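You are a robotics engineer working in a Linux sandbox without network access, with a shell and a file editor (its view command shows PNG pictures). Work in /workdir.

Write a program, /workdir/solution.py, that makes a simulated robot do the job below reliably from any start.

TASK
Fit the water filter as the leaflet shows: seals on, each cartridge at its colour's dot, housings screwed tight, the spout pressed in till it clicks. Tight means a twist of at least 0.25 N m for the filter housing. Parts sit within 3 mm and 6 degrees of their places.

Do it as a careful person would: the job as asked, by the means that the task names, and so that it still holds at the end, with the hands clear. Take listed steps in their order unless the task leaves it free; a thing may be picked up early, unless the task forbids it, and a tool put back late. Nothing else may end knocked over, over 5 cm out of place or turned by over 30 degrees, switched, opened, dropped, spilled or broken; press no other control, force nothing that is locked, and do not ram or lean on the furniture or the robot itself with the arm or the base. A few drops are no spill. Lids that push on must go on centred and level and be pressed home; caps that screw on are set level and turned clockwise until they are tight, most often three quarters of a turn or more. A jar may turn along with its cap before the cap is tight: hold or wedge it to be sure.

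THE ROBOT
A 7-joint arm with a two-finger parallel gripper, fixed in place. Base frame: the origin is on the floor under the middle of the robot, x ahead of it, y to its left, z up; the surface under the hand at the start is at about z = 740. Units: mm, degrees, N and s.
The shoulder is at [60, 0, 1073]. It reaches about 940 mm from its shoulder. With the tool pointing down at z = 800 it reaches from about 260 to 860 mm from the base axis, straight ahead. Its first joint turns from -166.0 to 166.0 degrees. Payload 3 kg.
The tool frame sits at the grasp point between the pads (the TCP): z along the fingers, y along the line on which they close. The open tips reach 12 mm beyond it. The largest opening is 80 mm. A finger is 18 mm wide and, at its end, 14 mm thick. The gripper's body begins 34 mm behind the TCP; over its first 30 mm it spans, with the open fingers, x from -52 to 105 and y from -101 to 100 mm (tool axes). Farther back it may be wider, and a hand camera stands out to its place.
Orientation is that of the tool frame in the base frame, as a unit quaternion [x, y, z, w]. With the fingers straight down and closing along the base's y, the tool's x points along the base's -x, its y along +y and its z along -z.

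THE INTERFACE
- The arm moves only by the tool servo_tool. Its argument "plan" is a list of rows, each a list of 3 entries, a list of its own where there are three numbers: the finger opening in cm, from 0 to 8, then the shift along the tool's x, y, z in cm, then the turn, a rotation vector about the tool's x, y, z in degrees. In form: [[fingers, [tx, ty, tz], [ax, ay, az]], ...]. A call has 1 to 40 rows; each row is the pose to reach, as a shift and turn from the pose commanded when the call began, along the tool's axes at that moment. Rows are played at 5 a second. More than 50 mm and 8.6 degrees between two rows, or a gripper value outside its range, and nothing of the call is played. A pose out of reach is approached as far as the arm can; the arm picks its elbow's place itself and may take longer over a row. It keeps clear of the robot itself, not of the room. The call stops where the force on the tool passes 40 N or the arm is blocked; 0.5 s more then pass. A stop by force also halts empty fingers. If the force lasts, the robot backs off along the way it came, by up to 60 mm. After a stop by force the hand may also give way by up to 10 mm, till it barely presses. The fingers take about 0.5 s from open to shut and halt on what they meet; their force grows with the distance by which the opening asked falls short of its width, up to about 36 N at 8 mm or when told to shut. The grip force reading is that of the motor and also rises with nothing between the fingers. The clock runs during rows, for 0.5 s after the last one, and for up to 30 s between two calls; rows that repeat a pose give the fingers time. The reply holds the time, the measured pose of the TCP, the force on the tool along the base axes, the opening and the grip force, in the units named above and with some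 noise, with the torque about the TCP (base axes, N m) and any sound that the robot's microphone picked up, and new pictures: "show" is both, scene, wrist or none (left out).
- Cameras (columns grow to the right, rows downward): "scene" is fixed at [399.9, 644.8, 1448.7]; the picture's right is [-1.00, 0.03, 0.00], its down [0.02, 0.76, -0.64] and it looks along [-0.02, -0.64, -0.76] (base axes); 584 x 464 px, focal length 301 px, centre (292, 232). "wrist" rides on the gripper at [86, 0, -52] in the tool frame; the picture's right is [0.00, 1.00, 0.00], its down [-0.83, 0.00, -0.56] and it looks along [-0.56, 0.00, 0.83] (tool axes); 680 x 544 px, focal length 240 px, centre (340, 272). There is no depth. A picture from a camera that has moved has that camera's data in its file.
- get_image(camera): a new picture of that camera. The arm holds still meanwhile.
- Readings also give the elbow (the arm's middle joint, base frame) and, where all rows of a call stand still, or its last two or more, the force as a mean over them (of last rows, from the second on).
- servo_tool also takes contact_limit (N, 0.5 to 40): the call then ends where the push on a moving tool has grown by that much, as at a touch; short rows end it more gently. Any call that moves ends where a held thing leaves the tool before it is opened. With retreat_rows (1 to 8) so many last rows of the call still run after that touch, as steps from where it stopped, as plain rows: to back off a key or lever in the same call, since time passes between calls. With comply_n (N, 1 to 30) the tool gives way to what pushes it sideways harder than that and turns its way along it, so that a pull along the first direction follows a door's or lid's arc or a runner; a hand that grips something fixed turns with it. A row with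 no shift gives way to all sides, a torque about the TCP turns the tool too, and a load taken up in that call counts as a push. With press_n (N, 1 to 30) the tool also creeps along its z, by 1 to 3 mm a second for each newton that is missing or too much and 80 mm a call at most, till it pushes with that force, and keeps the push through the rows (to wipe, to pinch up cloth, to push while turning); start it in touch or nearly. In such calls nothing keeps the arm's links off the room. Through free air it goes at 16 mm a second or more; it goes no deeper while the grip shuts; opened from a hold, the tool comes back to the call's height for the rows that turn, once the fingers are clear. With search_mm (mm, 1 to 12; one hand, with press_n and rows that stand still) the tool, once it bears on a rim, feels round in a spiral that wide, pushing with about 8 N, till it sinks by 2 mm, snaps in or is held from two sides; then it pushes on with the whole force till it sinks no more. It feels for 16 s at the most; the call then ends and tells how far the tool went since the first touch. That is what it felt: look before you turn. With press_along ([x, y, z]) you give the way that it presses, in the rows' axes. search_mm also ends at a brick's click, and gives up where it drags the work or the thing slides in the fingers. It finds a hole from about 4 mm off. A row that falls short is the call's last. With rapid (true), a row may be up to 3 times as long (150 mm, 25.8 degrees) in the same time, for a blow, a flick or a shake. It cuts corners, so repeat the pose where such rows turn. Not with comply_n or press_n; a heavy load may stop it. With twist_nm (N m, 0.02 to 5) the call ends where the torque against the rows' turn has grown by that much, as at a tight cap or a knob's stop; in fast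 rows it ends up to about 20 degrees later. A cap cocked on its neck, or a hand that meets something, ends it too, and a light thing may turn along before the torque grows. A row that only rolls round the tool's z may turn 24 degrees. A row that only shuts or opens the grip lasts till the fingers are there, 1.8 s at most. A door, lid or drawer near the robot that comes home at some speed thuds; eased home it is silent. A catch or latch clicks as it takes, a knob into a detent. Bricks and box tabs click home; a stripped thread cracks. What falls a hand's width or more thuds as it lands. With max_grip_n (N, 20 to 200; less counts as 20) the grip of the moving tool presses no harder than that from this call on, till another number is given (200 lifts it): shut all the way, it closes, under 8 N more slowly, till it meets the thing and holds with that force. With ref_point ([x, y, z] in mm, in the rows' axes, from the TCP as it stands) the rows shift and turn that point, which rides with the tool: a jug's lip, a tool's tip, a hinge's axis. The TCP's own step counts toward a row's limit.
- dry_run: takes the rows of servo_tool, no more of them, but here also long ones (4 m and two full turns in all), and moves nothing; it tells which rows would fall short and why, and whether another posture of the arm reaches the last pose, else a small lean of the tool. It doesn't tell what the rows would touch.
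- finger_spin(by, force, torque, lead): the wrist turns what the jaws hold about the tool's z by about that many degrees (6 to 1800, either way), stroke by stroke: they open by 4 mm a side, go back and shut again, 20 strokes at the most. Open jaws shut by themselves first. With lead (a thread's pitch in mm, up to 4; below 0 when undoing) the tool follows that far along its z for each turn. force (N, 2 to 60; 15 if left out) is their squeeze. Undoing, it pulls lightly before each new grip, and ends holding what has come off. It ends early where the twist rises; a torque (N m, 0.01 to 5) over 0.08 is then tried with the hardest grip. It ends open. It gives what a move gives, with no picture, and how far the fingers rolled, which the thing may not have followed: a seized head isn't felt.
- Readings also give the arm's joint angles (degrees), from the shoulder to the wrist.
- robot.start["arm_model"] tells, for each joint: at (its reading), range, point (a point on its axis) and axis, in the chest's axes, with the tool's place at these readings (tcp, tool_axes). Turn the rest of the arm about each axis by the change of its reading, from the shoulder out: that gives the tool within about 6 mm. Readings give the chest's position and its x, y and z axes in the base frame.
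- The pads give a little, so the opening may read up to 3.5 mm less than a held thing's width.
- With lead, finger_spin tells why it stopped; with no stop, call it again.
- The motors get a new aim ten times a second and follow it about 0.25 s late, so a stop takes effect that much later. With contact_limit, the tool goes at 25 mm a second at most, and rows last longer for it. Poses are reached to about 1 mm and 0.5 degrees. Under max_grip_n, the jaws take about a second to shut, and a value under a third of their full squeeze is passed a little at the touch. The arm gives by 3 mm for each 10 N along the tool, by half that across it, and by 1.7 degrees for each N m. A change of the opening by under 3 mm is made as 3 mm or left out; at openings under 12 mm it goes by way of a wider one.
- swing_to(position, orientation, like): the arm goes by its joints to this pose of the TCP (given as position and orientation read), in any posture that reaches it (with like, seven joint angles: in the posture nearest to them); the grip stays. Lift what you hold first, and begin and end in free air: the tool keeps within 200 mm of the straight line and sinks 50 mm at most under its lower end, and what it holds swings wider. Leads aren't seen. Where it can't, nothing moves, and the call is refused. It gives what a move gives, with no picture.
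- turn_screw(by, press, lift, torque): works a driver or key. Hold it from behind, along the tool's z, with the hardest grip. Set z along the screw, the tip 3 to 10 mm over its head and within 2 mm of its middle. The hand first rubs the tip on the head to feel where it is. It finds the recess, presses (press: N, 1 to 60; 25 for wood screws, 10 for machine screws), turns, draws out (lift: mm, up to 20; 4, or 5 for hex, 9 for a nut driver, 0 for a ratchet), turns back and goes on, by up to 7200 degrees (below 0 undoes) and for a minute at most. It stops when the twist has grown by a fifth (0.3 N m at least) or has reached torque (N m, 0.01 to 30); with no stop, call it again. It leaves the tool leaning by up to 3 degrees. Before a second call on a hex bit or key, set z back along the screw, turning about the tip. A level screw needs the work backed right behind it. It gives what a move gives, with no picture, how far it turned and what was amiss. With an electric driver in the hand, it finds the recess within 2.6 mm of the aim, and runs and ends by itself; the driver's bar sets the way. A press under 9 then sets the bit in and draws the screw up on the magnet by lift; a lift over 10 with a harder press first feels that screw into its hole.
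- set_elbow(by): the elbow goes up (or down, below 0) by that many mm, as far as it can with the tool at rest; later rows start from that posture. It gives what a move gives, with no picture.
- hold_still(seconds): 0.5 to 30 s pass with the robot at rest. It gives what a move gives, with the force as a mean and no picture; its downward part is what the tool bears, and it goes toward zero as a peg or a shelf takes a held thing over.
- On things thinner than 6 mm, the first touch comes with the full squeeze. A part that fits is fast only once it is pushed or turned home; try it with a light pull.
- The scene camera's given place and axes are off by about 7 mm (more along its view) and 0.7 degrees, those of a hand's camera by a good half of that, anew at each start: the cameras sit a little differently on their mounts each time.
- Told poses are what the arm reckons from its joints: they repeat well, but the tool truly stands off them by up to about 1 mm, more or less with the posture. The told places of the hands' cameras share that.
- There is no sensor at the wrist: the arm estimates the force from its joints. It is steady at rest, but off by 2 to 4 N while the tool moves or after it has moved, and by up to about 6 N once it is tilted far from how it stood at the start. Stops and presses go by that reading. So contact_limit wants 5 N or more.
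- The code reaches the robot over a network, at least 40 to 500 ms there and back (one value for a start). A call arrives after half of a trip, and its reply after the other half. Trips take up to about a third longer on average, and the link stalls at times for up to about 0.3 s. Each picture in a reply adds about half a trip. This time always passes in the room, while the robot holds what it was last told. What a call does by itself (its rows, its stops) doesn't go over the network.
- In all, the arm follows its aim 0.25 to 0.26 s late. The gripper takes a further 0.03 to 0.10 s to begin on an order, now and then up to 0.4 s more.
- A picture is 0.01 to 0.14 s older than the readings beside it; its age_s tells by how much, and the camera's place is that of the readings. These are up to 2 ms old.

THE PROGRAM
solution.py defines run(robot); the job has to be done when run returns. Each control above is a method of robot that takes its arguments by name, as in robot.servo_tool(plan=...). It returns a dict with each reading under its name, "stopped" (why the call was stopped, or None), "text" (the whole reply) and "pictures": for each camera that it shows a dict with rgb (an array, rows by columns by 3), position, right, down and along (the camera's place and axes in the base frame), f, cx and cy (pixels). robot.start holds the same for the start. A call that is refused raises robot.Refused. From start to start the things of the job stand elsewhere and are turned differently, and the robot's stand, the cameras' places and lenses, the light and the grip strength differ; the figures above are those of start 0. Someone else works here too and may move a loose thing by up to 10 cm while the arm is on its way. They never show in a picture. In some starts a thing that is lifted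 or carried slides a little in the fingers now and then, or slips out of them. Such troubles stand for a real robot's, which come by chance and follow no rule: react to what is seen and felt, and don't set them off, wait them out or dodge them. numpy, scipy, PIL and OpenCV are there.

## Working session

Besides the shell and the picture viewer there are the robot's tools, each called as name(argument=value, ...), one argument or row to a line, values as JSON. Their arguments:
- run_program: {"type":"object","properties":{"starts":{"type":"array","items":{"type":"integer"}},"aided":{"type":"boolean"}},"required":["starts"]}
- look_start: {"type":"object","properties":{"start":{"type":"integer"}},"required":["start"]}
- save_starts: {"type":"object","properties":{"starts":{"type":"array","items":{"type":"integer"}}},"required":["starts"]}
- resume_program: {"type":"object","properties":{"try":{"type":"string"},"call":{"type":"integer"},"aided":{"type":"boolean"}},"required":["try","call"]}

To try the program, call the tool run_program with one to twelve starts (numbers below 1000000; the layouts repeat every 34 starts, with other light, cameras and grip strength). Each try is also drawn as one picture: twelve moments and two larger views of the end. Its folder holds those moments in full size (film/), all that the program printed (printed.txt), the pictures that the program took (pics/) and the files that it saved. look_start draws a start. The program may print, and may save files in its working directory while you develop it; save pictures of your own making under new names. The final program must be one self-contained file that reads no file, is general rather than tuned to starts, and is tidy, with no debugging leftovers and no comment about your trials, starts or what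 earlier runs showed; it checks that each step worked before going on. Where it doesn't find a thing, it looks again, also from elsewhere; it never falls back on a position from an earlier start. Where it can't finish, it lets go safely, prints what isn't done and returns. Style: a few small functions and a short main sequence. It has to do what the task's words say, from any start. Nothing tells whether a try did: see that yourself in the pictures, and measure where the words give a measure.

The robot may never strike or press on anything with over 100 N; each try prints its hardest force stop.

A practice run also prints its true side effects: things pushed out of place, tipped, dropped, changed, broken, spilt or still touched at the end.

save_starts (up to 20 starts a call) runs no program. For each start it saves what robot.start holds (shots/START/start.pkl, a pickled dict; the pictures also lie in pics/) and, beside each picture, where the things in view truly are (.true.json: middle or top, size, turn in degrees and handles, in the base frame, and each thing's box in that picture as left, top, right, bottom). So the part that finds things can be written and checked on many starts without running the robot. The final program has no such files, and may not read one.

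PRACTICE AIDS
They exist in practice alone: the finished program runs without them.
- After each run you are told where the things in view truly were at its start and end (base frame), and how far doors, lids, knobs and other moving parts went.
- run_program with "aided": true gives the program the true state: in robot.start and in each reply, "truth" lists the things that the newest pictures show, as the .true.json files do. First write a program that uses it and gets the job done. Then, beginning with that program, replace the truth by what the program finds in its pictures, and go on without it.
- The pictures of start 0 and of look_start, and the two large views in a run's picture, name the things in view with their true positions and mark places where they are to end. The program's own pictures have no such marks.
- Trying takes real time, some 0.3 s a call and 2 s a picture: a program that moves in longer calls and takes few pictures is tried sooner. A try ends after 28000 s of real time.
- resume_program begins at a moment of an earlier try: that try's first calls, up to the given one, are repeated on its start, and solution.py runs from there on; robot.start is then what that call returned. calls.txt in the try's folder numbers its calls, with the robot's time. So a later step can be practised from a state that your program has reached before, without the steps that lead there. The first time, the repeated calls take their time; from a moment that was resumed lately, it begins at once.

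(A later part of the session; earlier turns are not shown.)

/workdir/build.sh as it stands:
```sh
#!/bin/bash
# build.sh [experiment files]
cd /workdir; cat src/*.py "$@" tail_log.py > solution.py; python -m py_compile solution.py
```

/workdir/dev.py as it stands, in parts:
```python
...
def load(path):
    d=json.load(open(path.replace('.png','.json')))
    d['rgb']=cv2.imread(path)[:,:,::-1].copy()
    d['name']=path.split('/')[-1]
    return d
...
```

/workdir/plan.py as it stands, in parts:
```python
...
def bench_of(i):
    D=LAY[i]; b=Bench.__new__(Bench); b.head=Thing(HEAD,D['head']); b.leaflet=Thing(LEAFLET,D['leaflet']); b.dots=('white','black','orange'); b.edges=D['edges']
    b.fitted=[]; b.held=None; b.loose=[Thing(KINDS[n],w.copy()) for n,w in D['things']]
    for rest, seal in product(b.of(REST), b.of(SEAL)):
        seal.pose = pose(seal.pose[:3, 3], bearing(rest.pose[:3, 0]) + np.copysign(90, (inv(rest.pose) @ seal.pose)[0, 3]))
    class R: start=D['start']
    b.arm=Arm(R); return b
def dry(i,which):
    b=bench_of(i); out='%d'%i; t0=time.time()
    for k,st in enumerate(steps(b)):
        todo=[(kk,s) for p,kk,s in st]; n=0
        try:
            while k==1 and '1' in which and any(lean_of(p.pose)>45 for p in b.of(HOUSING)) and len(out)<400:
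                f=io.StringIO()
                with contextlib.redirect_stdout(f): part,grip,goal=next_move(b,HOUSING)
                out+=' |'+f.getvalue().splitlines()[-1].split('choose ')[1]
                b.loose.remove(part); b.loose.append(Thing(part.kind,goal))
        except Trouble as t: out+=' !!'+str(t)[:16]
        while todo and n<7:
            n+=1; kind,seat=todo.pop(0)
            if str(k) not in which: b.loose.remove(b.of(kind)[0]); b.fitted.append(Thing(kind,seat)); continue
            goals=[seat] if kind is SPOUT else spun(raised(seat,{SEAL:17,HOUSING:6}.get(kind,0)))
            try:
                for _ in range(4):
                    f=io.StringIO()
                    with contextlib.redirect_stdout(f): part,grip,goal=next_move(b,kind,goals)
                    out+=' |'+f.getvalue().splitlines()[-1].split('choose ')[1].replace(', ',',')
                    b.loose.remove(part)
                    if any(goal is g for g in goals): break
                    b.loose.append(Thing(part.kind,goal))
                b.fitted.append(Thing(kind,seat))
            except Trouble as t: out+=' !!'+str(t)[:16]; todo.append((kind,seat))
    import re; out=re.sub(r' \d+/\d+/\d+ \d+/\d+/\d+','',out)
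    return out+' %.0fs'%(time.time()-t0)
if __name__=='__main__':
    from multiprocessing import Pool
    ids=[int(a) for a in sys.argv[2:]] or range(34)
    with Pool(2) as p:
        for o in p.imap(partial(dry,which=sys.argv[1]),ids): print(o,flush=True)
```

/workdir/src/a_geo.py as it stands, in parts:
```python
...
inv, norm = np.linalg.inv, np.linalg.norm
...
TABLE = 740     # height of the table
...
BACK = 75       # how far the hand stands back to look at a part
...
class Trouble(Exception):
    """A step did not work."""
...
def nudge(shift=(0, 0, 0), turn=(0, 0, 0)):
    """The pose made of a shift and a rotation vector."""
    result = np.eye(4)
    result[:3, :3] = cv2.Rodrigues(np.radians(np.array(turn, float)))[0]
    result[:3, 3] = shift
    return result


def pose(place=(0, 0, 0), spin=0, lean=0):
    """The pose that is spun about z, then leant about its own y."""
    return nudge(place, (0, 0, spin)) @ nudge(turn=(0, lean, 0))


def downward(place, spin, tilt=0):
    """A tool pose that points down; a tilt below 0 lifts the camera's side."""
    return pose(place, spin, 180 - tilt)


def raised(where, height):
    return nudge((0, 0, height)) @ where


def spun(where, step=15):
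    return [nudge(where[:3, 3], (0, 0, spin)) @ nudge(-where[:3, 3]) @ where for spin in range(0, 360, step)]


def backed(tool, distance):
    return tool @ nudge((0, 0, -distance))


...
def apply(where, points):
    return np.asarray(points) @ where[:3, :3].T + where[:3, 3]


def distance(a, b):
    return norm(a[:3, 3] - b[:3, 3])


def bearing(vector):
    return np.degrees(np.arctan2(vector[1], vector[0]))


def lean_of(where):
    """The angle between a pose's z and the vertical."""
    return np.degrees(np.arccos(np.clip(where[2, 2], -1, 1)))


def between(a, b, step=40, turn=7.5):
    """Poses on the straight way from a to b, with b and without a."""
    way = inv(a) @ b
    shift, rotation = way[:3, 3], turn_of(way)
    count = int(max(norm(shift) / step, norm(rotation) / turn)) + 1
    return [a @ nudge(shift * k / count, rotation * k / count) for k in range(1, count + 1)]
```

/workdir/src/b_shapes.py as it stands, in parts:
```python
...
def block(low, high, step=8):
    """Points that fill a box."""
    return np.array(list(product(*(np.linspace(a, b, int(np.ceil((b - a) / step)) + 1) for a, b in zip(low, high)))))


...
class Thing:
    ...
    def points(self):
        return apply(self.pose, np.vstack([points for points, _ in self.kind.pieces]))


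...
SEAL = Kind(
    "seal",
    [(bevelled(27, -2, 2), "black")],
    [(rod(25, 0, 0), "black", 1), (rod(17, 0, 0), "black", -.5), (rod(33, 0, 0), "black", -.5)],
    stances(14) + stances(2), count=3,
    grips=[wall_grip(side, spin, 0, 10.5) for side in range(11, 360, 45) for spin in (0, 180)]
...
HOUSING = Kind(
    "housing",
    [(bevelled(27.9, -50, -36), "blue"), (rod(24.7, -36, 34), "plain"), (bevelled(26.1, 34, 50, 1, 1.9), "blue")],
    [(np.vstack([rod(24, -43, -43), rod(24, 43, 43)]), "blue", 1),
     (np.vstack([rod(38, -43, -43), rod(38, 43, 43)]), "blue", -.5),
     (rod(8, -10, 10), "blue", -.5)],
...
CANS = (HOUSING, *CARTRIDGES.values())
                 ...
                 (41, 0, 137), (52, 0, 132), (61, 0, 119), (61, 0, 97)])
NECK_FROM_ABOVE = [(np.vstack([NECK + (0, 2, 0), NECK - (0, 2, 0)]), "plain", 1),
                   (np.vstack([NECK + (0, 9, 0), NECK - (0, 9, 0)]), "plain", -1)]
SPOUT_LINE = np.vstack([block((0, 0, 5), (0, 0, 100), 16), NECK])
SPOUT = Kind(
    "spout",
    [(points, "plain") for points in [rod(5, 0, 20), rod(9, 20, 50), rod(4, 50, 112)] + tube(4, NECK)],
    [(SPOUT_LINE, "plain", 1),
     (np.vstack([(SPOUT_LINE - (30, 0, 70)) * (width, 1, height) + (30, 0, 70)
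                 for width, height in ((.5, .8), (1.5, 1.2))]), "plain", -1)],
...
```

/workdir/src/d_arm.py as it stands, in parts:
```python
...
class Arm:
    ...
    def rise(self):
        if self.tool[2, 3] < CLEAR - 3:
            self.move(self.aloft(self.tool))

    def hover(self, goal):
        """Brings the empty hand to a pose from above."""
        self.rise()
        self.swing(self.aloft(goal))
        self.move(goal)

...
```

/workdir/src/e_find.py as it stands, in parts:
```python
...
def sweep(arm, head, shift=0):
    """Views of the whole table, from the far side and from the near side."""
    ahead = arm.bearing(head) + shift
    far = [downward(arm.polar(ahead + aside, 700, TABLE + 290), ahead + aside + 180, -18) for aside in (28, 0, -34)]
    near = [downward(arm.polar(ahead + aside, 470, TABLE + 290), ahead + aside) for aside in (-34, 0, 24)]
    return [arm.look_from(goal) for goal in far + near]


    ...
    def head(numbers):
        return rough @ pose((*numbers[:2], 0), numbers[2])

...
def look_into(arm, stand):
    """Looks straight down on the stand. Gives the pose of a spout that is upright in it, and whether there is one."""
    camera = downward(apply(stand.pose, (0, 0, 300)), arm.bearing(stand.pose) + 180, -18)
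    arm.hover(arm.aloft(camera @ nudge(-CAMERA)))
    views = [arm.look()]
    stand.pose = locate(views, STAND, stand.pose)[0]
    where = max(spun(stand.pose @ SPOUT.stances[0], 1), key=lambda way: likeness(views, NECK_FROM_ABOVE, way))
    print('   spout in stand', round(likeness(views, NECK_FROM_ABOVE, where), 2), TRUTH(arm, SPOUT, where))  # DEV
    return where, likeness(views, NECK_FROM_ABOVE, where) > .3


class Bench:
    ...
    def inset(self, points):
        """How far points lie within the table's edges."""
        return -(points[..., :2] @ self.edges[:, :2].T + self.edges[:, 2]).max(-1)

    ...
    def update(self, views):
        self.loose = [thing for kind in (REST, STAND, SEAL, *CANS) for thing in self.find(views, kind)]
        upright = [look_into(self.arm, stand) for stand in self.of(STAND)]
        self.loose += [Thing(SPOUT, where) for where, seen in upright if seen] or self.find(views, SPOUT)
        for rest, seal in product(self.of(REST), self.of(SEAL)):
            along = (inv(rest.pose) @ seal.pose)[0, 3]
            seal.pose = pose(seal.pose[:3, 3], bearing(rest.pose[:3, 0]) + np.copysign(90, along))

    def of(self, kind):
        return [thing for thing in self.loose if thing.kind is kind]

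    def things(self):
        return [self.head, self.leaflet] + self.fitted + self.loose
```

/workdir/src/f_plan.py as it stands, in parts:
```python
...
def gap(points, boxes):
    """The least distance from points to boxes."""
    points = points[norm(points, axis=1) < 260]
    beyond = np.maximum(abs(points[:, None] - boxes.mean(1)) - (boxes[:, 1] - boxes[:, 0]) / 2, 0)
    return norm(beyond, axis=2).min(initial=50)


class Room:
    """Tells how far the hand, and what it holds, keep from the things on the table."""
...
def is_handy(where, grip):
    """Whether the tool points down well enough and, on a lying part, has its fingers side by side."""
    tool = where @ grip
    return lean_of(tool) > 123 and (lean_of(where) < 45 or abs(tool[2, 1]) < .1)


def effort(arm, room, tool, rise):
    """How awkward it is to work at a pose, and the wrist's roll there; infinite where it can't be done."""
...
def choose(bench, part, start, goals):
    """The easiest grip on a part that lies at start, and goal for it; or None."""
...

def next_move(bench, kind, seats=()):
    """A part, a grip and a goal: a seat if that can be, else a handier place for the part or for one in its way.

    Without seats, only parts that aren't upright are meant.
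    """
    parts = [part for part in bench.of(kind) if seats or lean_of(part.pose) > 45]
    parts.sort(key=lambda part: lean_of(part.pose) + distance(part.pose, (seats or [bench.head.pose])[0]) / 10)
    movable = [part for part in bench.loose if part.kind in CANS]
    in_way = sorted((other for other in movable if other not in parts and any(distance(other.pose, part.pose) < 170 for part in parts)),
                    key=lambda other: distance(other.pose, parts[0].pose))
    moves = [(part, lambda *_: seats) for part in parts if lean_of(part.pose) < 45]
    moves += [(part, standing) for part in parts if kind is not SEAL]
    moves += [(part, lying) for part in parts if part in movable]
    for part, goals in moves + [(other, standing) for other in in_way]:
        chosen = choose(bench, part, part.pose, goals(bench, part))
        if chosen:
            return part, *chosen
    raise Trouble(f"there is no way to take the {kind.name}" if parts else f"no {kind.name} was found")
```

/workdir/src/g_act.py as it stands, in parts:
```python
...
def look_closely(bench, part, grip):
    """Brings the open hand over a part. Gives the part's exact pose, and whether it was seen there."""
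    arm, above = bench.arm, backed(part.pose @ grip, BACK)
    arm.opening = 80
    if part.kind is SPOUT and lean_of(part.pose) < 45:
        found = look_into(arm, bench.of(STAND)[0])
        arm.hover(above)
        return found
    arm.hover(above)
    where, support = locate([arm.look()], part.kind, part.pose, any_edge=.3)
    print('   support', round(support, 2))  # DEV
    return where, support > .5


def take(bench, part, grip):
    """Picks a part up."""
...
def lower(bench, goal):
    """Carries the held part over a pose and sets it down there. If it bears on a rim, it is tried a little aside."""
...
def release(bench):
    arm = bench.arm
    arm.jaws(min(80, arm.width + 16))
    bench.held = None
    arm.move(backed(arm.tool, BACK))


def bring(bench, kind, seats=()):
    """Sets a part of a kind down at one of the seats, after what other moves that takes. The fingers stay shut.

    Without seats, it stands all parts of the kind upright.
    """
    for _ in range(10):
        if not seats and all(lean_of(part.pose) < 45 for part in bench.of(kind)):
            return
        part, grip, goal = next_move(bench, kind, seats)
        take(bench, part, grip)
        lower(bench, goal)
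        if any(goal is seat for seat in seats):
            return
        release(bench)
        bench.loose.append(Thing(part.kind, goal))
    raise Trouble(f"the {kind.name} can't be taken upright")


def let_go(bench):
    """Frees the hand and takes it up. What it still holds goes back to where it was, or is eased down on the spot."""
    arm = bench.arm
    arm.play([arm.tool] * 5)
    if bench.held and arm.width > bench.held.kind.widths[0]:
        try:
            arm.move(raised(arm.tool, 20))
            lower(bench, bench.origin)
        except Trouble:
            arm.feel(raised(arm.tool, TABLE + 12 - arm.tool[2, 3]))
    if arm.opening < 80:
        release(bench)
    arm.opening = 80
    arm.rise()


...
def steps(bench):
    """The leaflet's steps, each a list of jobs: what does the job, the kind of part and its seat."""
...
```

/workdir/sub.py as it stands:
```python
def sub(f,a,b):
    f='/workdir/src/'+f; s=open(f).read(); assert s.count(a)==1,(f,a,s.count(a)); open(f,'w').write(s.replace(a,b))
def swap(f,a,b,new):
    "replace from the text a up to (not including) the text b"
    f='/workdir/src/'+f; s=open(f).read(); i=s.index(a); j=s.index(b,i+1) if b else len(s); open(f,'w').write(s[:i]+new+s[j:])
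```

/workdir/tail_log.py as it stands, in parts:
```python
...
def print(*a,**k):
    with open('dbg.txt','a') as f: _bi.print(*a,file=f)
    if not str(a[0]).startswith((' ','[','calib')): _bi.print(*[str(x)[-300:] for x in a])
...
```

```bash
cd /workdir && python - <<'E'
from sub import *
swap('b_shapes.py','NECK_FROM_ABOVE =','SPOUT_LINE =','''NECK_FROM_ABOVE = [(block((12, -2, 135), (56, 2, 135), 4), "grey", 1),
                   (np.vstack([block((12, y, 135), (56, y, 135), 4) for y in (-8, 8)]), "grey", -1)]
''')
sub('e_find.py','where) > .3','where) > .55')
E
./build.sh; sleep 420; cat plan12.txt | cut -c1-200
```

```text
0 |hou 86 |hou 56 |hou 12 |hou 54 |whi 0 |bla 0 |ora 0 |hou 0 |hou 0 |hou 0 |spo 7 13s
1 |hou 75 |hou 57 |hou 7 |hou 58 |whi 0 |bla 0 |ora 0 |hou 0 |hou 0 |hou 0 |spo 7 12s
2 |hou 105 |hou 5 |hou 55 |whi 8 |bla 37 |ora 1 |hou 0 |hou 0 |hou 0 |spo 6 17s
3 |hou 5 |hou 96 |hou 42 |hou 52 |hou 7 |hou 57 |whi 0 |bla 21 |ora 0 |hou 0 |hou 0 |hou 0 |spo 7 73s
4 |hou 3 |hou 54 |hou 3 |hou 57 |whi 0 |bla 0 |ora 0 |hou 0 |hou 1 |hou 1 |spo 26 75s
5 |hou 71 |hou 4 |hou 76 |hou 5 |hou 57 |whi 0 |bla 0 |ora 0 |hou 0 |hou 0 |hou 0 |spo 6 45s
6 |hou 5 |hou 54 |hou 3 |hou 55 |whi 0 |bla 0 |ora 3 |hou 0 |hou 0 |hou 0 |spo 7 25s
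7 |hou 8 |hou 61 |hou 8 |hou 57 |hou 28 |hou 55 |whi 0 |bla 4 |ora 2 |hou 0 |hou 0 |hou 0 |spo 5 26s
8 |hou 56 |hou 6 |hou 105 |hou 12 |hou 57 |whi 0 |bla 0 |ora 0 |hou 0 |hou 0 |hou 0 |spo 7 21s
9 |hou 7 |hou 55 |hou 6 |hou 54 |whi 0 |bla 6 |ora 1 |hou 0 |hou 0 |hou 0 |spo 7 22s
10 |hou 86 |hou 5 |hou 57 |hou 5 |hou 63 |whi 0 |bla 0 |ora 1 |hou 0 |hou 0 |hou 0 |spo 7 19s
11 |hou 56 !!there is no way  |whi 0 |bla 19 |ora 0 |hou 15 |hou 0 !!there is no way  !!there is no way  !!there is no way  !!there is no way  !!there is no way  |spo 7 60s
12 |hou 5 |hou 100 |hou 5 |hou 83 |hou 7 |hou 56 |whi 0 |bla 1 |ora 0 |hou 0 |hou 0 |hou 0 |spo 6 25s
13 |hou 89 |hou 75 |hou 73 |whi 79 |bla 52 |ora 0 |hou 0 |hou 0 |hou 0 |spo 7 16s
14 |hou 64 |hou 48 |hou 95 |hou 7 |hou 56 |whi 0 |bla 20 |ora 10 |hou 0 |hou 0 |hou 0 |spo 6 20s
15 |hou 8 |hou 95 |hou 54 |hou 75 |whi 0 |bla 0 |ora 0 |hou 0 |hou 0 |hou 0 |spo 6 12s
16 |hou 57 |hou 47 |hou 77 |hou 6 |hou 61 |whi 16 |bla 0 |ora 0 |hou 0 |hou 1 |hou 0 |spo 6 20s
17 |hou 3 |hou 101 |hou 33 |hou 54 |hou 2 |hou 53 |whi 16 |bla 35 |ora 0 |hou 0 |hou 0 |hou 0 |spo 6 30s
18 |hou 57 |hou 6 |hou 57 |hou 31 |hou 55 |whi 0 |bla 19 |ora 1 |hou 0 |hou 0 |hou 0 |spo 6 18s
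19 |hou 86 |hou 10 |hou 59 |whi 1 |bla 0 |ora 2 |hou 1 |hou 0 |hou 0 |spo 6 9s
20 |hou 100 |hou 75 |whi 0 |bla 24 |ora 0 |hou 2 |hou 0 |hou 0 |spo 7 8s
21 |hou 32 |hou 74 |hou 57 |whi 0 |bla 0 |ora 0 |hou 0 |hou 0 |hou 0 |spo 7 14s
22 |hou 74 |hou 54 |hou 6 |hou 61 |whi 0 |bla 0 |ora 0 |hou 0 |hou 0 |hou 0 |spo 7 11s
23 |hou 4 |hou 95 |hou 6 |hou 57 |hou 5 |hou 54 |whi 0 |bla 37 |ora 0 |hou 0 |hou 0 |hou 0 |spo 7 37s
24 |hou 67 |hou 56 !!there is no way  |whi 0 |bla 0 |ora 0 |hou 0 |hou 0 !!there is no way  !!there is no way  !!there is no way  !!there is no way  !!there is no way  |spo 6 48s
25 |hou 4 |hou 57 |hou 6 |hou 102 |hou 2 |hou 57 |whi 0 |bla 19 |ora 0 |hou 0 |hou 0 |hou 0 |spo 6 31s
26 |hou 57 |hou 6 |hou 54 |whi 32 |bla 58 |ora 0 |hou 0 |hou 0 |hou 0 |spo 7 24s
27 |hou 56 |hou 3 |hou 53 |whi 0 |bla 16 |ora 2 |hou 0 |hou 0 |hou 0 |spo 7 19s
28 |hou 4 |hou 107 !!there is no way  |whi 0 |bla 3 |ora 1 |hou 0 |hou 0 !!there is no way  !!there is no way  !!there is no way  !!there is no way  !!there is no way  |spo 8 76s
29 |hou 57 |hou 7 |hou 55 |hou 57 |whi 39 |bla 5 |ora 0 |hou 0 |hou 0 |hou 0 |spo 6 17s
30 |hou 54 |hou 2 |hou 55 |whi 0 |bla 1 |ora 2 |hou 0 |hou 35 |hou 1 |spo 32 18s
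31 |hou 75 |hou 36 |hou 91 |hou 55 |whi 0 |bla 64 |ora 0 |hou 0 |hou 0 |hou 0 |spo 7 19s
32 |hou 67 |hou 128 |hou 10 |hou 96 |whi 0 |bla 15 |ora 0 |hou 0 |hou 0 |hou 0 |spo 7 11s
33 |hou 5 |hou 57 |hou 9 |hou 96 |hou 64 |whi 0 |bla 0 |ora 1 |hou 0 |hou 0 |hou 0 |spo 5 22s
```

```bash
cd /workdir && cat > t49.py <<'E'
from plan import *
def top(b,tools=()):
    im=np.full((520,600,3),255,np.uint8); H=inv(b.head.pose)
    px=lambda P: (apply(H,P)[:,:2]*(1,-1)+(180,230))
    for t in b.things():
        for P,_ in t.kind.pieces: cv2.polylines(im,[cv2.convexHull(px(apply(t.pose,P)).astype(np.int32))],True,(0,0,0),1)
        if t.kind is HOUSING: cv2.putText(im,'top',tuple(px(apply(t.pose,[(0,0,43)]))[0].astype(int)),0,.4,(0,0,255))
    return im
ims=[]
for i in (11,24,28):
    b=bench_of(i); ims.append(top(b))
    for p in b.of(HOUSING):
        if lean_of(p.pose)<45: continue
        room=Room([t for t in b.things() if t is not p],78); res=[]
        for g in HOUSING.grips:
            if not is_handy(p.pose,g): continue
            tool=p.pose@g; look=backed(tool,BACK)
            res.append('%d/%d:%d,%d'%(g[2,3],lean_of(g),min(map(room,(tool,backed(tool,25),backed(tool,50),look))),effort(b.arm,room,tool,90)[0]<1e9))
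        print(i,(inv(b.head.pose)@p.pose)[:2,3],' '.join(res))
cv2.imwrite('v/a.png',np.hstack(ims))
E
export OMP_NUM_THREADS=1 OPENBLAS_NUM_THREADS=1; timeout 550 python t49.py
```

```text
11 [157.64 -99.56] 39/135:0,0 39/125:0,0 39/105:0,0 39/90:0,0 39/90:0,0 39/105:0,0 39/125:-7,0 39/135:-26,0 0/90:0,0 0/90:0,0 -43/90:0,0 -43/75:0,0 -43/59:0,0 -43/45:-20,0 -43/45:0,0 -43/59:0,0 -43/75:0,0 -43/90:0,0
11 [349.2  -70.13] 39/135:16,1 39/125:28,1 39/105:31,1 39/90:33,1 39/90:33,1 39/105:31,1 39/125:-7,0 39/135:-26,0 0/90:50,1 0/90:50,1 -43/90:27,1 -43/75:16,1 -43/59:7,1 -43/45:-20,0 -43/45:0,0 -43/59:7,1 -43/75:16,1 -43/90:27,1
24 [ 284.84 -153.41] 39/135:9,1 39/125:17,1 39/105:31,1 39/90:35,1 39/90:35,1 39/105:31,0 39/125:-7,0 39/135:-26,0 0/90:41,1 0/90:41,1 -43/90:50,1 -43/75:38,1 -43/59:8,1 -43/45:-20,0 -43/45:20,1 -43/59:37,1 -43/75:50,1 -43/90:50,1
24 [437.84  37.59] 39/135:16,1 39/125:28,1 39/105:50,1 39/90:50,1 39/90:50,1 39/105:32,1 39/125:-7,0 39/135:-26,0 0/90:50,1 0/90:50,1 -43/90:42,1 -43/75:23,1 -43/59:8,0 -43/45:-20,0 -43/45:1,0 -43/59:28,1 -43/75:50,1 -43/90:50,1
24 [229.84  37.59] 39/135:0,0 39/125:0,0 39/105:0,0 39/90:0,0 39/90:0,0 39/105:0,0 39/125:-7,0 39/135:-26,0 0/90:0,0 0/90:0,0 -43/90:0,0 -43/75:0,0 -43/59:0,0 -43/45:-20,0 -43/45:0,0 -43/59:0,0 -43/75:0,0 -43/90:0,0
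28 [ 156.03 -100.47] 39/135:0,0 39/125:0,0 39/105:0,0 39/90:0,0 39/90:0,0 39/105:0,0 39/125:-7,0 39/135:-26,0 0/90:0,0 0/90:0,0 -43/90:1,0 -43/75:0,0 -43/59:0,0 -43/45:-20,0 -43/45:0,0 -43/59:0,0 -43/75:0,0 -43/90:1,0
28 [389.84 117.99] 39/135:0,0 39/125:0,0 39/105:0,0 39/90:0,0 39/90:0,0 39/105:0,0 39/125:-7,0 39/135:-26,0 0/90:20,1 0/90:22,1 -43/90:50,1 -43/75:38,1 -43/59:8,0 -43/45:-20,0 -43/45:20,0 -43/59:37,0 -43/75:34,1 -43/90:26,1
```

View /workdir/v/a.png

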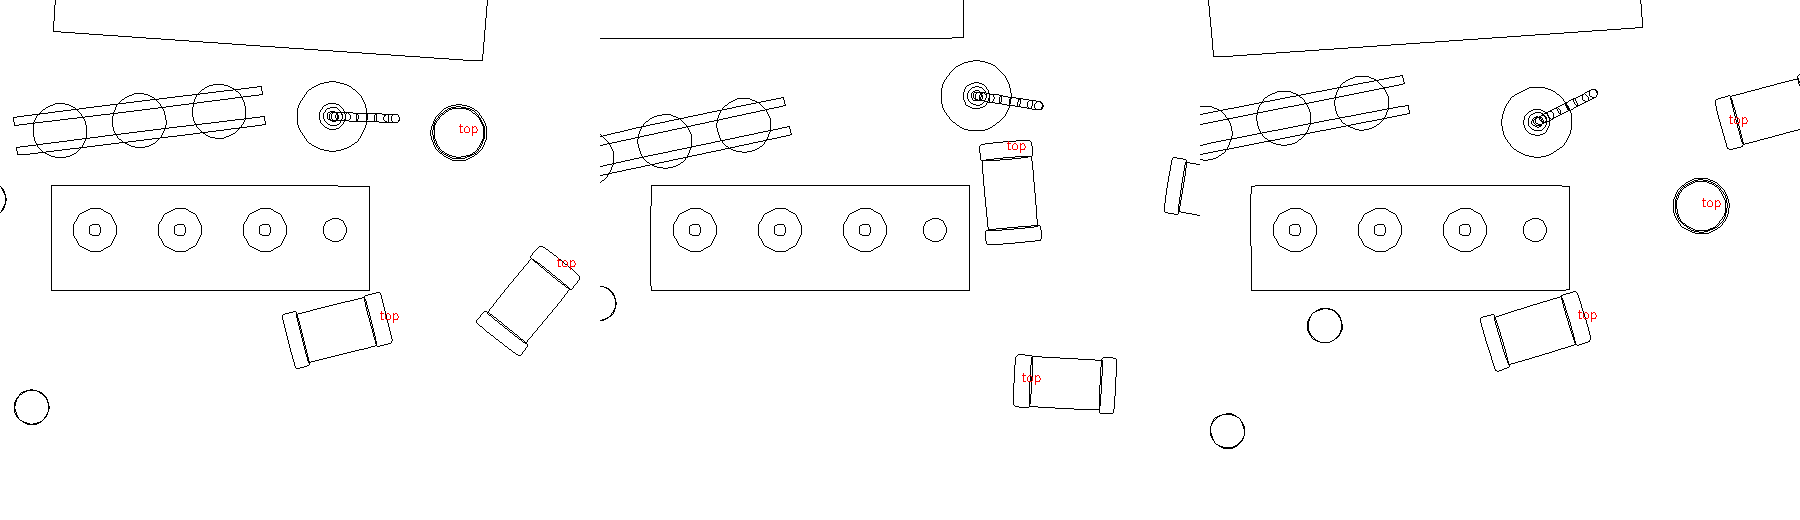

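```bash
cd /workdir && python - <<'E'
from sub import *
swap('f_plan.py','def next_move(',None,'''def first_move(bench, options):
    """The first part, with a grip and a goal, that can be brought to one of the poses that its function gives; or None."""
    for part, goals in options:
        chosen = choose(bench, part, part.pose, goals(bench, part))
        if chosen:
            return part, *chosen


def next_move(bench, parts, seats):
    """A move of one of the parts to a seat if that can be, else to a handier place."""
    return first_move(bench, [(part, lambda *_: seats) for part in parts if is_upright(part.pose)]
                      + [(part, standing) for part in parts if part.kind is not SEAL]
                      + [(part, lying) for part in parts if part.kind in CANS])


def clearing_move(bench, parts):
    """A move that takes a neighbour of the parts out of the way."""
    apart = {other: min(distance(other.pose, part.pose) for part in parts)
             for other in bench.loose if other.kind in CANS and other not in parts}
    return first_move(bench, [(other, standing) for other in sorted(apart, key=apart.get) if apart[other] < 170])


def pushes(bench, part):
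    """Ways to push a lying part into the open with the shut fingers: how awkward, the tool's first pose and its last."""
    others = [thing for thing in bench.things() if thing is not part]
    before, after = Room(bench.things(), 0), Room(others, 0)
    crowd = cKDTree(after.all[:, :2])
    for quarter in range(0, 360, 90):
        direction = bearing(part.pose[:3, 2]) + quarter
        way = pose(spin=direction)[:3, 0]
        swept = [part.points() + way * gone for gone in (0, 20, 40, 60)]
        space = [min(crowd.query(points[:, :2])[0].min(), bench.inset(points).min(), 50) for points in swept]
        if space[-1] < space[0] + 15 or min(space) < space[0] - 2:
            continue
        for spin, tilt, height in product(range(0, 360, 90), (0, -30, 30), (21, 47)[:1 + (part.kind is HOUSING)]):
            middle = downward((*part.pose[:2, 3], TABLE + height), direction + spin, tilt)
            behind = (nudge(-way * back) @ middle for back in range(20, 100, 3))
            first = next((tool for tool in behind if gap(apply(inv(tool), swept[0]), after.boxes) > 6), middle)
            last = nudge(way * 66) @ first
            if all(after(row) > 3 for row in between(first, last, 15)):
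                cost = effort(bench.arm, before, first, 40)[0] + effort(bench.arm, after, last, 40)[0]
                if cost < np.inf:
                    yield cost + abs(tilt) - 3 * space[-1], first, last


''')
swap('g_act.py','def bring(','def let_go(','''def push_clear(bench, parts):
    """Pushes one of the parts that lie hemmed in into the open. Tells whether there was a way to."""
    arm, ways = bench.arm, [way for part in parts if not is_upright(part.pose) for way in pushes(bench, part)]
    if ways:
        cost, first, last = min(ways, key=lambda way: way[0])
        print('   push', cost, first[:3, 3], last[:3, 3], lean_of(first))  # DEV
        arm.opening = 0
        arm.hover(backed(first, BACK))
        arm.move(first, last, contact_limit=12)
        arm.move(backed(between(last, first, 10)[0], BACK))
        arm.opening = 80
        arm.rise()
        bench.update(sweep(arm, bench.head.pose))
    return bool(ways)


def bring(bench, kind, seats=()):
    """Sets a part of a kind down at one of the seats, after what other moves that takes. The fingers stay shut.

    Without seats, it stands all parts of the kind upright.
    """
    for _ in range(12):
        parts = [part for part in bench.of(kind) if seats or not is_upright(part.pose)]
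        if not parts and seats:
            raise Trouble(f"no {kind.name} was found")
        if not parts:
            return
        parts.sort(key=lambda part: lean_of(part.pose) + distance(part.pose, (seats or [bench.head.pose])[0]) / 10)
        move = next_move(bench, parts, seats)
        if not move and push_clear(bench, parts):
            continue
        move = move or clearing_move(bench, parts)
        if not move:
            break
        part, grip, goal = move
        take(bench, part, grip)
        lower(bench, goal)
        if any(goal is seat for seat in seats):
            return
        release(bench)
        bench.loose.append(Thing(part.kind, goal))
    raise Trouble(f"there is no way to take the {kind.name}")


''')
sub('a_geo.py','''def between(''','''def is_upright(where):
    return lean_of(where) < 45


def between(''')
sub('f_plan.py','(lean_of(where) < 45 or','(is_upright(where) or')
sub('g_act.py','part.kind is SPOUT and lean_of(part.pose) < 45','part.kind is SPOUT and is_upright(part.pose)')
s=open('plan.py').read()
i=s.index('def dry('); j=s.index("if __name__")
s=s[:i]+'''import re
def dry(i,which):
    b=bench_of(i); t0=time.time(); out=['%d'%i]; G=globals(); f=io.StringIO()
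    def take_(bench,part,grip):
        choose(bench,part,part.pose,[GOAL[0]]) if 0 else 0
        out.append(f.getvalue().splitlines()[-1].split('choose ')[1]); bench.loose.remove(part)
    def push_(bench,parts):
        ways=[(w,part) for part in parts if not is_upright(part.pose) for w in pushes(bench,part)]
        if ways:
            (c,a,z),part=min(ways,key=lambda w:w[0][0]); part.pose=nudge((z-a)[:3,3]*60/66)@part.pose
            out.append('PUSH %d h%d t%d'%(c,a[2,3]-TABLE,180-lean_of(a)))
        return bool(ways)
    B=bring.__globals__; B.update(take=take_,lower=lambda *a:0,release=lambda *a:0,push_clear=push_)
    with contextlib.redirect_stdout(f):
      for k,st in enumerate(steps(b)):
        todo=[(kk,s) for p,kk,s in st]; n=0
        while todo and n<5:
            n+=1; kind,seat=todo.pop(0)
            if str(k) not in which: b.loose.remove(b.of(kind)[0]); b.fitted.append(Thing(kind,seat)); continue
            goals=[seat] if kind is SPOUT else spun(raised(seat,{SEAL:17,HOUSING:6}.get(kind,0)))
            try:
                if k==1 and n==1: bring(b,HOUSING)
                bring(b,kind,goals); b.fitted.append(Thing(kind,seat))
            except Trouble as t: out.append('!!'+str(t)[:16]); todo.append((kind,seat))
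    return re.sub(r' \\d+/\\d+/\\d+ \\d+/\\d+/\\d+','',' |'.join(out))+' %.0fs'%(time.time()-t0)
'''+s[j:]
open('plan.py','w').write(s)
E
./build.sh; export OMP_NUM_THREADS=1 OPENBLAS_NUM_THREADS=1; timeout 550 python plan.py 123 11 24 28 14
```

```text
11 |hou 56 |PUSH -106 h47 t0 |hou 65 |whi 0 |bla 19 |ora 0 |hou 0 |hou 16 |hou 0 |spo 7 19s
24 |hou 67 |hou 56 |PUSH -44 h47 t0 |hou 4 |hou 55 |whi 0 |bla 0 |ora 0 |hou 0 |hou 0 |hou 0 |spo 6 17s
28 |hou 4 |hou 107 |PUSH -106 h47 t0 |hou 59 |whi 0 |bla 3 |ora 1 |hou 0 |hou 0 |hou 0 |spo 8 29s
14 |hou 64 |hou 48 |hou 95 |hou 7 |hou 56 |whi 0 |bla 20 |ora 10 |hou 0 |hou 0 |hou 0 |spo 6 21s
```

run_program(
  starts=[45,92,96,48,72,98],
  aided=true,
)

```text
start 45: the program ran to its end; ended at 798 s after 354 calls; force stops 0; side effects: none; picture: runs/023_start45/film.png
truly, at the start (base frame, mm): black seal middle [846.0, -197.0, 754.0], turned -128.0 degrees; white cartridge middle [833.0, 28.0, 775.0], turned 25.0 degrees; black seal middle [797.0, -260.0, 754.0], turned -128.0 degrees; black cartridge middle [848.0, -98.0, 775.0], turned -129.0 degrees; black seal middle [747.0, -323.0, 754.0], turned -128.0 degrees; orange cartridge middle [671.0, 19.0, 775.0], turned 52.0 degrees; filter housing middle [509.0, -252.0, 767.0], turned -121.0 degrees; filter housing middle [394.0, -408.0, 767.0], turned -84.0 degrees; filter housing middle [562.0, -477.0, 790.0], turned -118.0 degrees; spout middle [642.0, -419.0, 818.0], turned -47.0 degrees; spout stand middle [664.0, -398.0, 754.0], turned -137.0 degrees
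truly, at the end (base frame, mm): black seal middle [752.0, -150.0, 772.0], turned -135.0 degrees; white cartridge middle [752.0, -151.0, 821.0], turned 15.0 degrees; black cartridge middle [692.0, -211.0, 821.0], turned -139.0 degrees; orange cartridge middle [632.0, -271.0, 821.0], turned 30.0 degrees; filter housing middle [692.0, -211.0, 825.0], turned -2.0 degrees; filter housing middle [752.0, -151.0, 825.0], turned -79.0 degrees; filter housing middle [631.0, -271.0, 825.0], turned -100.0 degrees; spout middle [562.0, -300.0, 841.0], turned -135.0 degrees; spout stand middle [663.0, -398.0, 754.0], turned -136.0 degrees; leaflet middle [819.0, -480.0, 873.0], turned -138.0 degrees; seal rest middle [795.0, -260.0, 746.0], turned -128.0 degrees
A try failed: the housing is not where it was

start 92: the program ran to its end; ended at 612 s after 286 calls; force stops 0; side effects: none; picture: runs/023_start92/film.png
truly, at the start (base frame, mm): black seal middle [709.0, 384.0, 754.0], turned -78.0 degrees; white cartridge middle [486.0, 460.0, 775.0], turned 81.0 degrees; black seal middle [726.0, 306.0, 754.0], turned -78.0 degrees; black cartridge middle [646.0, 478.0, 775.0], turned -94.0 degrees; black seal middle [742.0, 228.0, 754.0], turned -78.0 degrees; orange cartridge middle [564.0, 373.0, 775.0], turned 49.0 degrees; filter housing middle [484.0, -94.0, 767.0], turned 87.0 degrees; filter housing middle [675.0, -247.0, 767.0], turned -99.0 degrees; filter housing middle [675.0, -39.0, 767.0], turned 5.0 degrees; spout middle [767.0, -34.0, 818.0], turned -9.0 degrees
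truly, at the end (base frame, mm): black seal middle [730.0, 186.0, 749.0], turned -94.0 degrees; white cartridge middle [486.0, 460.0, 775.0], turned 81.0 degrees; black seal middle [638.0, 275.0, 772.0], turned -72.0 degrees; black cartridge middle [646.0, 478.0, 775.0], turned -94.0 degrees; black seal middle [637.0, 190.0, 772.0], turned -80.0 degrees; orange cartridge middle [564.0, 373.0, 775.0], turned 49.0 degrees; filter housing middle [484.0, -94.0, 767.0], turned 87.0 degrees; filter housing middle [675.0, -247.0, 767.0], turned -99.0 degrees; filter housing middle [675.0, -39.0, 767.0], turned 5.0 degrees; spout middle [767.0, -34.0, 818.0], turned -9.0 degrees; leaflet middle [928.0, 227.0, 873.0], turned -91.0 degrees; seal rest middle [724.0, 293.0, 746.0], turned -78.0 degrees; spout stand middle [772.0, -4.0, 754.0], turned -99.0 degrees
A try failed: stopped in row 9: the held thing left the tool; the commanded pose is now the measured one
A try failed: the hand met something on its way to the seal
A try failed: the hand met something on its way to the seal
A try failed: the hand met something on its way to the seal
A try failed: the hand met something on its way to the seal
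A try failed: the hand met something on its way to the seal
A try failed: the grip on the seal reads 0.0 mm
A try failed: the grip on the seal reads 0.0 mm
Not done: seals, cartridges, housings, spout (too many tries failed)

start 96: the program ran to its end; ended at 1023 s after 442 calls; force stops 1, the hardest at 40 N; side effects: none; picture: runs/023_start96/film.png
truly, at the start (base frame, mm): black seal middle [739.0, 364.0, 754.0], turned -80.0 degrees; white cartridge middle [441.0, 347.0, 775.0], turned 100.0 degrees; black seal middle [753.0, 286.0, 754.0], turned -80.0 degrees; black cartridge middle [680.0, 475.0, 775.0], turned -82.0 degrees; black seal middle [767.0, 207.0, 754.0], turned -80.0 degrees; orange cartridge middle [545.0, 247.0, 775.0], turned 159.0 degrees; filter housing middle [536.0, 37.0, 767.0], turned -74.0 degrees; filter housing middle [752.0, -201.0, 767.0], turned 104.0 degrees; filter housing middle [659.0, -131.0, 790.0], turned -77.0 degrees; spout middle [758.0, 6.0, 818.0], turned 26.0 degrees
truly, at the end (base frame, mm): white cartridge middle [638.0, 276.0, 821.0], turned 79.0 degrees; black seal middle [638.0, 276.0, 772.0], turned -69.0 degrees; black cartridge middle [638.0, 190.0, 821.0], turned -98.0 degrees; orange cartridge middle [638.0, 106.0, 821.0], turned 145.0 degrees; filter housing middle [638.0, 275.0, 825.0], turned -33.0 degrees; filter housing middle [638.0, 190.0, 825.0], turned -46.0 degrees; filter housing middle [638.0, 105.0, 825.0], turned -62.0 degrees; spout middle [610.0, 35.0, 841.0], turned -90.0 degrees; spout stand middle [744.0, 32.0, 754.0], turned -62.0 degrees; leaflet middle [924.0, 155.0, 873.0], turned -88.0 degrees; seal rest middle [753.0, 286.0, 746.0], turned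 -80.0 degrees
REFUSED swing_to it found no way there; nothing moved
A try failed: stopped in row 3: the held thing left the tool; the commanded pose is now the measured one
A try failed: the housing is not where it was
A try failed: stopped in row 1: the held thing left the tool; the commanded pose is now the measured one

start 48: the program ran to its end; ended at 977 s after 414 calls; force stops 0; side effects: none; picture: runs/023_start48/film.png
truly, at the start (base frame, mm): black seal middle [816.0, 239.0, 754.0], turned -102.0 degrees; white cartridge middle [592.0, 458.0, 775.0], turned 31.0 degrees; black seal middle [799.0, 161.0, 754.0], turned -102.0 degrees; black cartridge middle [807.0, 360.0, 775.0], turned 54.0 degrees; black seal middle [782.0, 83.0, 754.0], turned -102.0 degrees; orange cartridge middle [633.0, 287.0, 775.0], turned 162.0 degrees; filter housing middle [570.0, 14.0, 767.0], turned -81.0 degrees; filter housing middle [596.0, -190.0, 767.0], turned 89.0 degrees; filter housing middle [744.0, -185.0, 767.0], turned 17.0 degrees; spout middle [772.0, -59.0, 818.0], turned 1.0 degrees
truly, at the end (base frame, mm): black seal middle [687.0, 55.0, 772.0], turned -126.0 degrees; white cartridge middle [688.0, 225.0, 821.0], turned 18.0 degrees; black seal middle [688.0, 226.0, 772.0], turned -96.0 degrees; black cartridge middle [688.0, 140.0, 821.0], turned 63.0 degrees; orange cartridge middle [688.0, 55.0, 821.0], turned 152.0 degrees; filter housing middle [688.0, 225.0, 825.0], turned -51.0 degrees; filter housing middle [688.0, 140.0, 825.0], turned -44.0 degrees; filter housing middle [688.0, 55.0, 825.0], turned -72.0 degrees; spout middle [660.0, -15.0, 841.0], turned -90.0 degrees; spout stand middle [771.0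, -29.0, 754.0], turned -88.0 degrees; seal rest middle [799.0, 160.0, 746.0], turned -102.0 degrees; leaflet middle [975.0, 101.0, 873.0], turned -92.0 degrees
A try failed: stopped in row 5: the held thing left the tool; the commanded pose is now the measured one
A try failed: the seal slipped out of the fingers

start 72: the program ran to its end; ended at 927 s after 404 calls; force stops 0; side effects: none; picture: runs/023_start72/film.png
truly, at the start (base frame, mm): black seal middle [513.0, -541.0, 754.0], turned -128.0 degrees; white cartridge middle [622.0, -276.0, 775.0], turned 60.0 degrees; black seal middle [464.0, -604.0, 754.0], turned -128.0 degrees; black cartridge middle [583.0, -447.0, 775.0], turned 50.0 degrees; black seal middle [415.0, -668.0, 754.0], turned -128.0 degrees; orange cartridge middle [389.0, -280.0, 775.0], turned 104.0 degrees; filter housing middle [116.0, -595.0, 767.0], turned -50.0 degrees; filter housing middle [118.0, -768.0, 767.0], turned -34.0 degrees; filter housing middle [205.0, -745.0, 790.0], turned -135.0 degrees; spout middle [307.0, -766.0, 818.0], turned -57.0 degrees; spout stand middle [331.0, -750.0, 754.0], turned -147.0 degrees; seal rest middle [464.0, -604.0, 746.0], turned -128.0 degrees
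truly, at the end (base frame, mm): black seal middle [433.0, -469.0, 772.0], turned -117.0 degrees; white cartridge middle [434.0, -469.0, 821.0], turned 92.0 degrees; black cartridge middle [374.0, -529.0, 821.0], turned 30.0 degrees; black seal middle [312.0, -589.0, 772.0], turned -135.0 degrees; orange cartridge middle [313.0, -589.0, 821.0], turned 73.0 degrees; filter housing middle [313.0, -589.0, 825.0], turned -142.0 degrees; filter housing middle [433.0, -469.0, 825.0], turned 113.0 degrees; filter housing middle [373.0, -529.0, 825.0], turned -121.0 degrees; spout middle [244.0, -618.0, 841.0], turned -136.0 degrees; spout stand middle [331.0, -750.0, 754.0], turned -146.0 degrees; seal rest middle [463.0, -605.0, 746.0], turned -128.0 degrees; leaflet middle [551.0, -758.0, 873.0], turned -137.0 degrees
A try failed: the housing is not where it was
A try failed: stopped in row 6: the held thing left the tool; the commanded pose is now the measured one

start 98: the program ran to its end; ended at 795 s after 355 calls; force stops 0; side effects: none; picture: runs/023_start98/film.png
truly, at the start (base frame, mm): black seal middle [39.0, 803.0, 754.0], turned -9.0 degrees; white cartridge middle [-119.0, 635.0, 775.0], turned 90.0 degrees; black seal middle [118.0, 792.0, 754.0], turned -9.0 degrees; black cartridge middle [-51.0, 750.0, 775.0], turned 124.0 degrees; black seal middle [197.0, 780.0, 754.0], turned -9.0 degrees; orange cartridge middle [32.0, 598.0, 775.0], turned -26.0 degrees; filter housing middle [376.0, 446.0, 767.0], turned 94.0 degrees; filter housing middle [488.0, 618.0, 767.0], turned 116.0 degrees; filter housing middle [468.0, 735.0, 790.0], turned 9.0 degrees; spout middle [354.0, 793.0, 818.0], turned 88.0 degrees
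truly, at the end (base frame, mm): white cartridge middle [75.0, 688.0, 821.0], turned 74.0 degrees; black seal middle [75.0, 688.0, 772.0], turned -15.0 degrees; black cartridge middle [160.0, 688.0, 821.0], turned 117.0 degrees; orange cartridge middle [245.0, 688.0, 821.0], turned -45.0 degrees; filter housing middle [245.0, 688.0, 825.0], turned 16.0 degrees; filter housing middle [75.0, 688.0, 825.0], turned 39.0 degrees; filter housing middle [160.0, 688.0, 825.0], turned 54.0 degrees; spout middle [315.0, 660.0, 841.0], turned -1.0 degrees; spout stand middle [325.0, 794.0, 754.0], turned 0.0 degrees; seal rest middle [119.0, 791.0, 746.0], turned -9.0 degrees; leaflet middle [148.0, 977.0, 873.0], turned 1.0 degrees
A try failed: stopped in row 6: the held thing left the tool; the commanded pose is now the measured one
```

```bash
cd /workdir && grep -v "carry at" runs/023_start92/dbg.txt | cut -c1-165 | sed -n 2,48p; for s in 96 48 72 98; do echo == $s; grep -B3 "try failed" runs/023_start$s/dbg.txt | grep -v "^A try\|^--\|support\|choose" | cut -c1-150; done; grep -n "40\b.*N\|passed" runs/023_start96/dbg.txt | head -3 | cut -c1-200
```

```text
   spout in stand 0.85 T[-0.4 -0.6  0.4] tilt 1/1 yaw -0.4
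[29] seal
   choose sea 2 0/0/132 0/0/134
   support 0.88
   take seal [726.21 305.71 754.  ] moved [0.46 1.01 0.  ] T[-0.2  0.3  0. ] tilt 0/0
   #45 servo_tool [646.6 298.6 798.2] 5.4 stopped in row 11: the force on the tool changed by as much as was asked; the commanded po 
   lowered [ 0.29  0.17 -0.9 ] [0.1, 0.0, 0.2] T[ 0.2  0.6 -0.1] tilt 0/0
   inspect seal [ 0.36 -0.1   0.53] 1.9 0.76 T[-0.3 -0.3  0. ] tilt 0/0
[49] seal
   choose sea 3 0/0/141 0/0/145
   support 0.96
   take seal [742.05 225.27 754.  ] moved [-0.23 -1.44  0.  ] T[-0.   0.7  0. ] tilt 0/0
   #67 servo_tool [630.8 167.1 798.2] 5.4 stopped in row 11: the force on the tool changed by as much as was asked; the commanded po 
   lowered [ 0.41  0.01 -1.  ] [-0.1, -1.1, 1.3] T[-0.9 -1.2 -0. ] tilt 0/0
   inspect seal [-0.35 -0.73  0.3 ] 2.6 0.81 T[-1.4 -0.3  0. ] tilt 0/0
[71] seal
   choose sea 0 0/0/39 0/0/47
   support 0.92
   take seal [708.64 380.64 754.  ] moved [-0.44 -2.59  0.  ] T[0.4 0.4 0. ] tilt 0/0
   #86 servo_tool [693.4 149.9 842. ] 0.0 stopped in row 9: the held thing left the tool; the commanded pose is now the measured one 
A try failed: stopped in row 9: the held thing left the tool; the commanded pose is now the measured one
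   spout in stand 0.86 T[-0.3 -0.3  0.4] tilt 1/1 yaw -0.5
[106] seal
   choose sea 3 0/0/140 0/0/134
   support 0.88
   take seal [730.37 190.3  749.8 ] moved [0.55 0.18 1.18] T[-0.4  0.7 -0.8] tilt 166/16
   #111 servo_tool [739.5 208.3 770.5] 19.9 stopped in row 10: the force on the tool changed by as much as was asked; the commanded po 
A try failed: the hand met something on its way to the seal
   spout in stand 0.87 T[ 0.1 -0.3  0.4] tilt 1/1 yaw -0.1
[131] seal
   choose sea 3 0/0/140 0/0/134
   support 0.91
   take seal [729.72 188.26 750.01] moved [1.23 0.47 0.71] T[-0.7 -0.3 -1. ] tilt 165/15
   #139 servo_tool [738.9 206.7 770.3] 21.2 stopped in row 10: the force on the tool changed by as much as was asked; the commanded po 
A try failed: the hand met something on its way to the seal
   spout in stand 0.87 T[-0.4 -0.3  0.4] tilt 1/1 yaw -0.6
[159] seal
   choose sea 4 0/0/189 0/0/183
   support 0.96
   take seal [728.1  182.13 750.16] moved [1.15 0.72 1.03] T[-1.1 -0.1 -1.2] tilt 165/15
   #167 servo_tool [736.5 155.5 762.6] 20.2 stopped in row 9: the force on the tool changed by as much as was asked; the commanded pos 
A try failed: the hand met something on its way to the seal
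   spout in stand 0.87 T[-0.4 -0.4  0.4] tilt 1/1 yaw -0.2
[187] seal
   choose sea 4 0/0/189 0/0/183
   support 0.97
   take seal [728.54 182.42 750.32] moved [1.35 0.16 0.7 ] T[-1.5  0.6 -1.3] tilt 165/15
== 96
   take orange cartridge [544.81 248.28 775.  ] moved [-1.02 -0.08  0.  ] T[ 0.2 -1.3  0. ] tilt 0/0
   carry at 935
   #254 servo_tool [543.4 247.7 912.8] 11.8 stopped in row 3: the held thing left the tool; the commanded pose is now the measured one 
   take housing [ 661.14 -131.64  790.  ] moved [ 0.94 -2.13  0.  ] T[-10.1  59.6   0. ] tilt 0/0
   spout in stand 0.84 T[-1.1 -2.6  0.4] tilt 1/1 yaw -2.3
   take spout [745.11  34.63 747.  ] moved [-0.13  0.16  0.  ] T[-1.1 -2.6  0.4] tilt 1/1 yaw -2.3
   #393 servo_tool [751.7  21.5 911. ] 0.0 stopped in row 1: the held thing left the tool; the commanded pose is now the measured one 
== 48
   take seal [781.76  82.15 754.  ] moved [ 0.06 -0.69  0.  ] T[ 0.2 -0.1  0. ] tilt 0/0
   carry at 740
   #66 servo_tool [689.7 166.1 848.4] 0.0 stopped in row 5: the held thing left the tool; the commanded pose is now the measured one 
   carry at 740
   #106 servo_tool [666.5  44.3 818.8] 0.2 stopped in row 3: the held thing left the tool; the commanded pose is now the measured one 
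   lowered [ 0.9  -0.19 19.3 ] [-1.3, -0.7, -1.1] T[ -1.5  -0.1 -36.3] tilt 0/0
== 72
   take housing [ 119.36 -768.26  767.2 ] moved [-0.14 -1.1   0.  ] T[-54.4  53.3  -0.2] tilt 91/91
   take white cartridge [ 622.46 -275.96  775.  ] moved [-0.5   0.52  0.  ] T[-0.5 -0.   0. ] tilt 0/0
   carry at 860
   #253 servo_tool [ 530.7 -391.1  870.9] 9.4 stopped in row 6: the held thing left the tool; the commanded pose is now the measured one 
== 98
   take seal [197.87 780.13 754.  ] moved [1.7  0.44 0.  ] T[ 0.1 -1.1  0. ] tilt 0/0
   carry at 740
   #64 servo_tool [135.3 690.8 848.7] 0.0 stopped in row 6: the held thing left the tool; the commanded pose is now the measured one 
123:   #354 servo_tool [638.  106.3 869.9] 52.5 stopped in row 12: the force on the tool passed its limit at 40 N (the readings are from a 
```

```bash
cd /workdir && cat > ev2.py <<'E'
"""history of each hold of a kind"""
import sys,glob,pickle,numpy as np
from scipy.spatial.transform import Rotation as R
for d in sorted(glob.glob(sys.argv[1])):
    L=pickle.load(open(d+'/log.pkl','rb'))['log']; row=None
    for n,e in enumerate(L,1):
        p=np.array(e['position']); M=R.from_quat(e['orientation']).as_matrix()
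        shut=e['call']=='servo_tool' and e['args']['plan'][-1][0]==0
        T=[t for t in e.get('truth') or [] if t['name'].endswith(sys.argv[2])]
        if shut and row is None and 3<e['width']<7: row=[]; t0=e['t']; n0=n
        if row is not None:
            if shut and T:
                t=min(T,key=lambda t:np.linalg.norm(t['centre']-p)); rel=M.T@(t['centre']-p)
                row.append('%.0fs:%.1f/%d'%(e['t']-t0,rel[2],t['tilt'])+(' LOST->%s'%t['centre'] if e['width']<3 else ''))
            if not shut or e['width']<3: print(d[5:],n0,' '.join(row)); row=None
E
python ev2.py 'runs/023*' seal | cut -c1-200
```

```text
023_start45 38 0s:10.3/0 2s:10.0/1 4s:10.8/1 4s:10.7/1 5s:10.6/1 6s:10.5/1 10s:10.5/0
023_start45 61 0s:10.4/0 1s:9.8/0 3s:9.9/1 4s:9.9/1 4s:10.0/1 5s:10.5/0 9s:10.5/0
023_start45 84 0s:10.9/0 1s:10.7/0 3s:10.6/0 4s:10.3/0 5s:10.2/0 5s:10.2/0 9s:10.5/0
023_start48 41 0s:10.5/0 1s:10.5/0 4s:10.3/0 5s:9.7/0 6s:10.7/0 7s:10.7/0 11s:10.4/0
023_start48 64 0s:10.7/0 1s:10.3/0 3s:67.4/18 LOST->[688.0, 139.0, 781.0]
023_start48 100 0s:10.5/0 1s:10.4/0 4s:10.0/1 6s:10.7/0 6s:9.9/0 8s:10.5/0 9s:46.8/0 LOST->[687.0, 55.0, 772.0]
023_start72 38 0s:10.5/0 1s:9.9/0 3s:10.0/0 4s:10.0/0 5s:10.0/0 6s:9.9/0 10s:10.4/0
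023_start72 69 0s:10.4/0 1s:9.9/0 3s:10.7/1 4s:9.7/1 8s:10.3/1
023_start72 87 0s:10.5/0 1s:10.2/0 3s:10.4/0 7s:10.2/0
023_start92 39 0s:10.2/0 1s:10.4/0 3s:10.2/0 4s:10.6/0 5s:10.2/0 6s:10.3/0 10s:10.2/0
023_start92 61 0s:10.2/0 1s:10.3/0 3s:10.2/0 4s:9.9/0 5s:10.2/0 6s:9.7/0 10s:10.2/0
023_start92 84 0s:10.4/0 1s:9.9/0 4s:69.9/0 LOST->[637.0, 190.0, 772.0]
023_start96 60 0s:10.1/0 1s:10.2/0 3s:10.2/0 4s:10.5/0 4s:10.0/0 5s:10.0/0 9s:10.2/0
023_start96 80 0s:10.6/0 1s:10.8/0 3s:11.0/0 4s:10.9/0 4s:10.4/0 5s:10.5/1 9s:10.4/0
023_start96 114 0s:9.4/0 1s:8.5/0 4s:10.4/3 5s:10.5/2 9s:9.7/2
023_start98 39 0s:9.3/0 1s:9.3/0 3s:9.5/1 4s:9.5/0 5s:9.4/1 6s:9.2/0 10s:9.6/0
023_start98 62 0s:10.5/0 1s:10.7/0 3s:65.7/25 LOST->[163.0, 685.0, 783.0]
023_start98 94 0s:10.4/0 1s:10.2/0 4s:9.6/0 5s:9.8/1 6s:10.3/0 6s:9.6/0 10s:10.2/0
```

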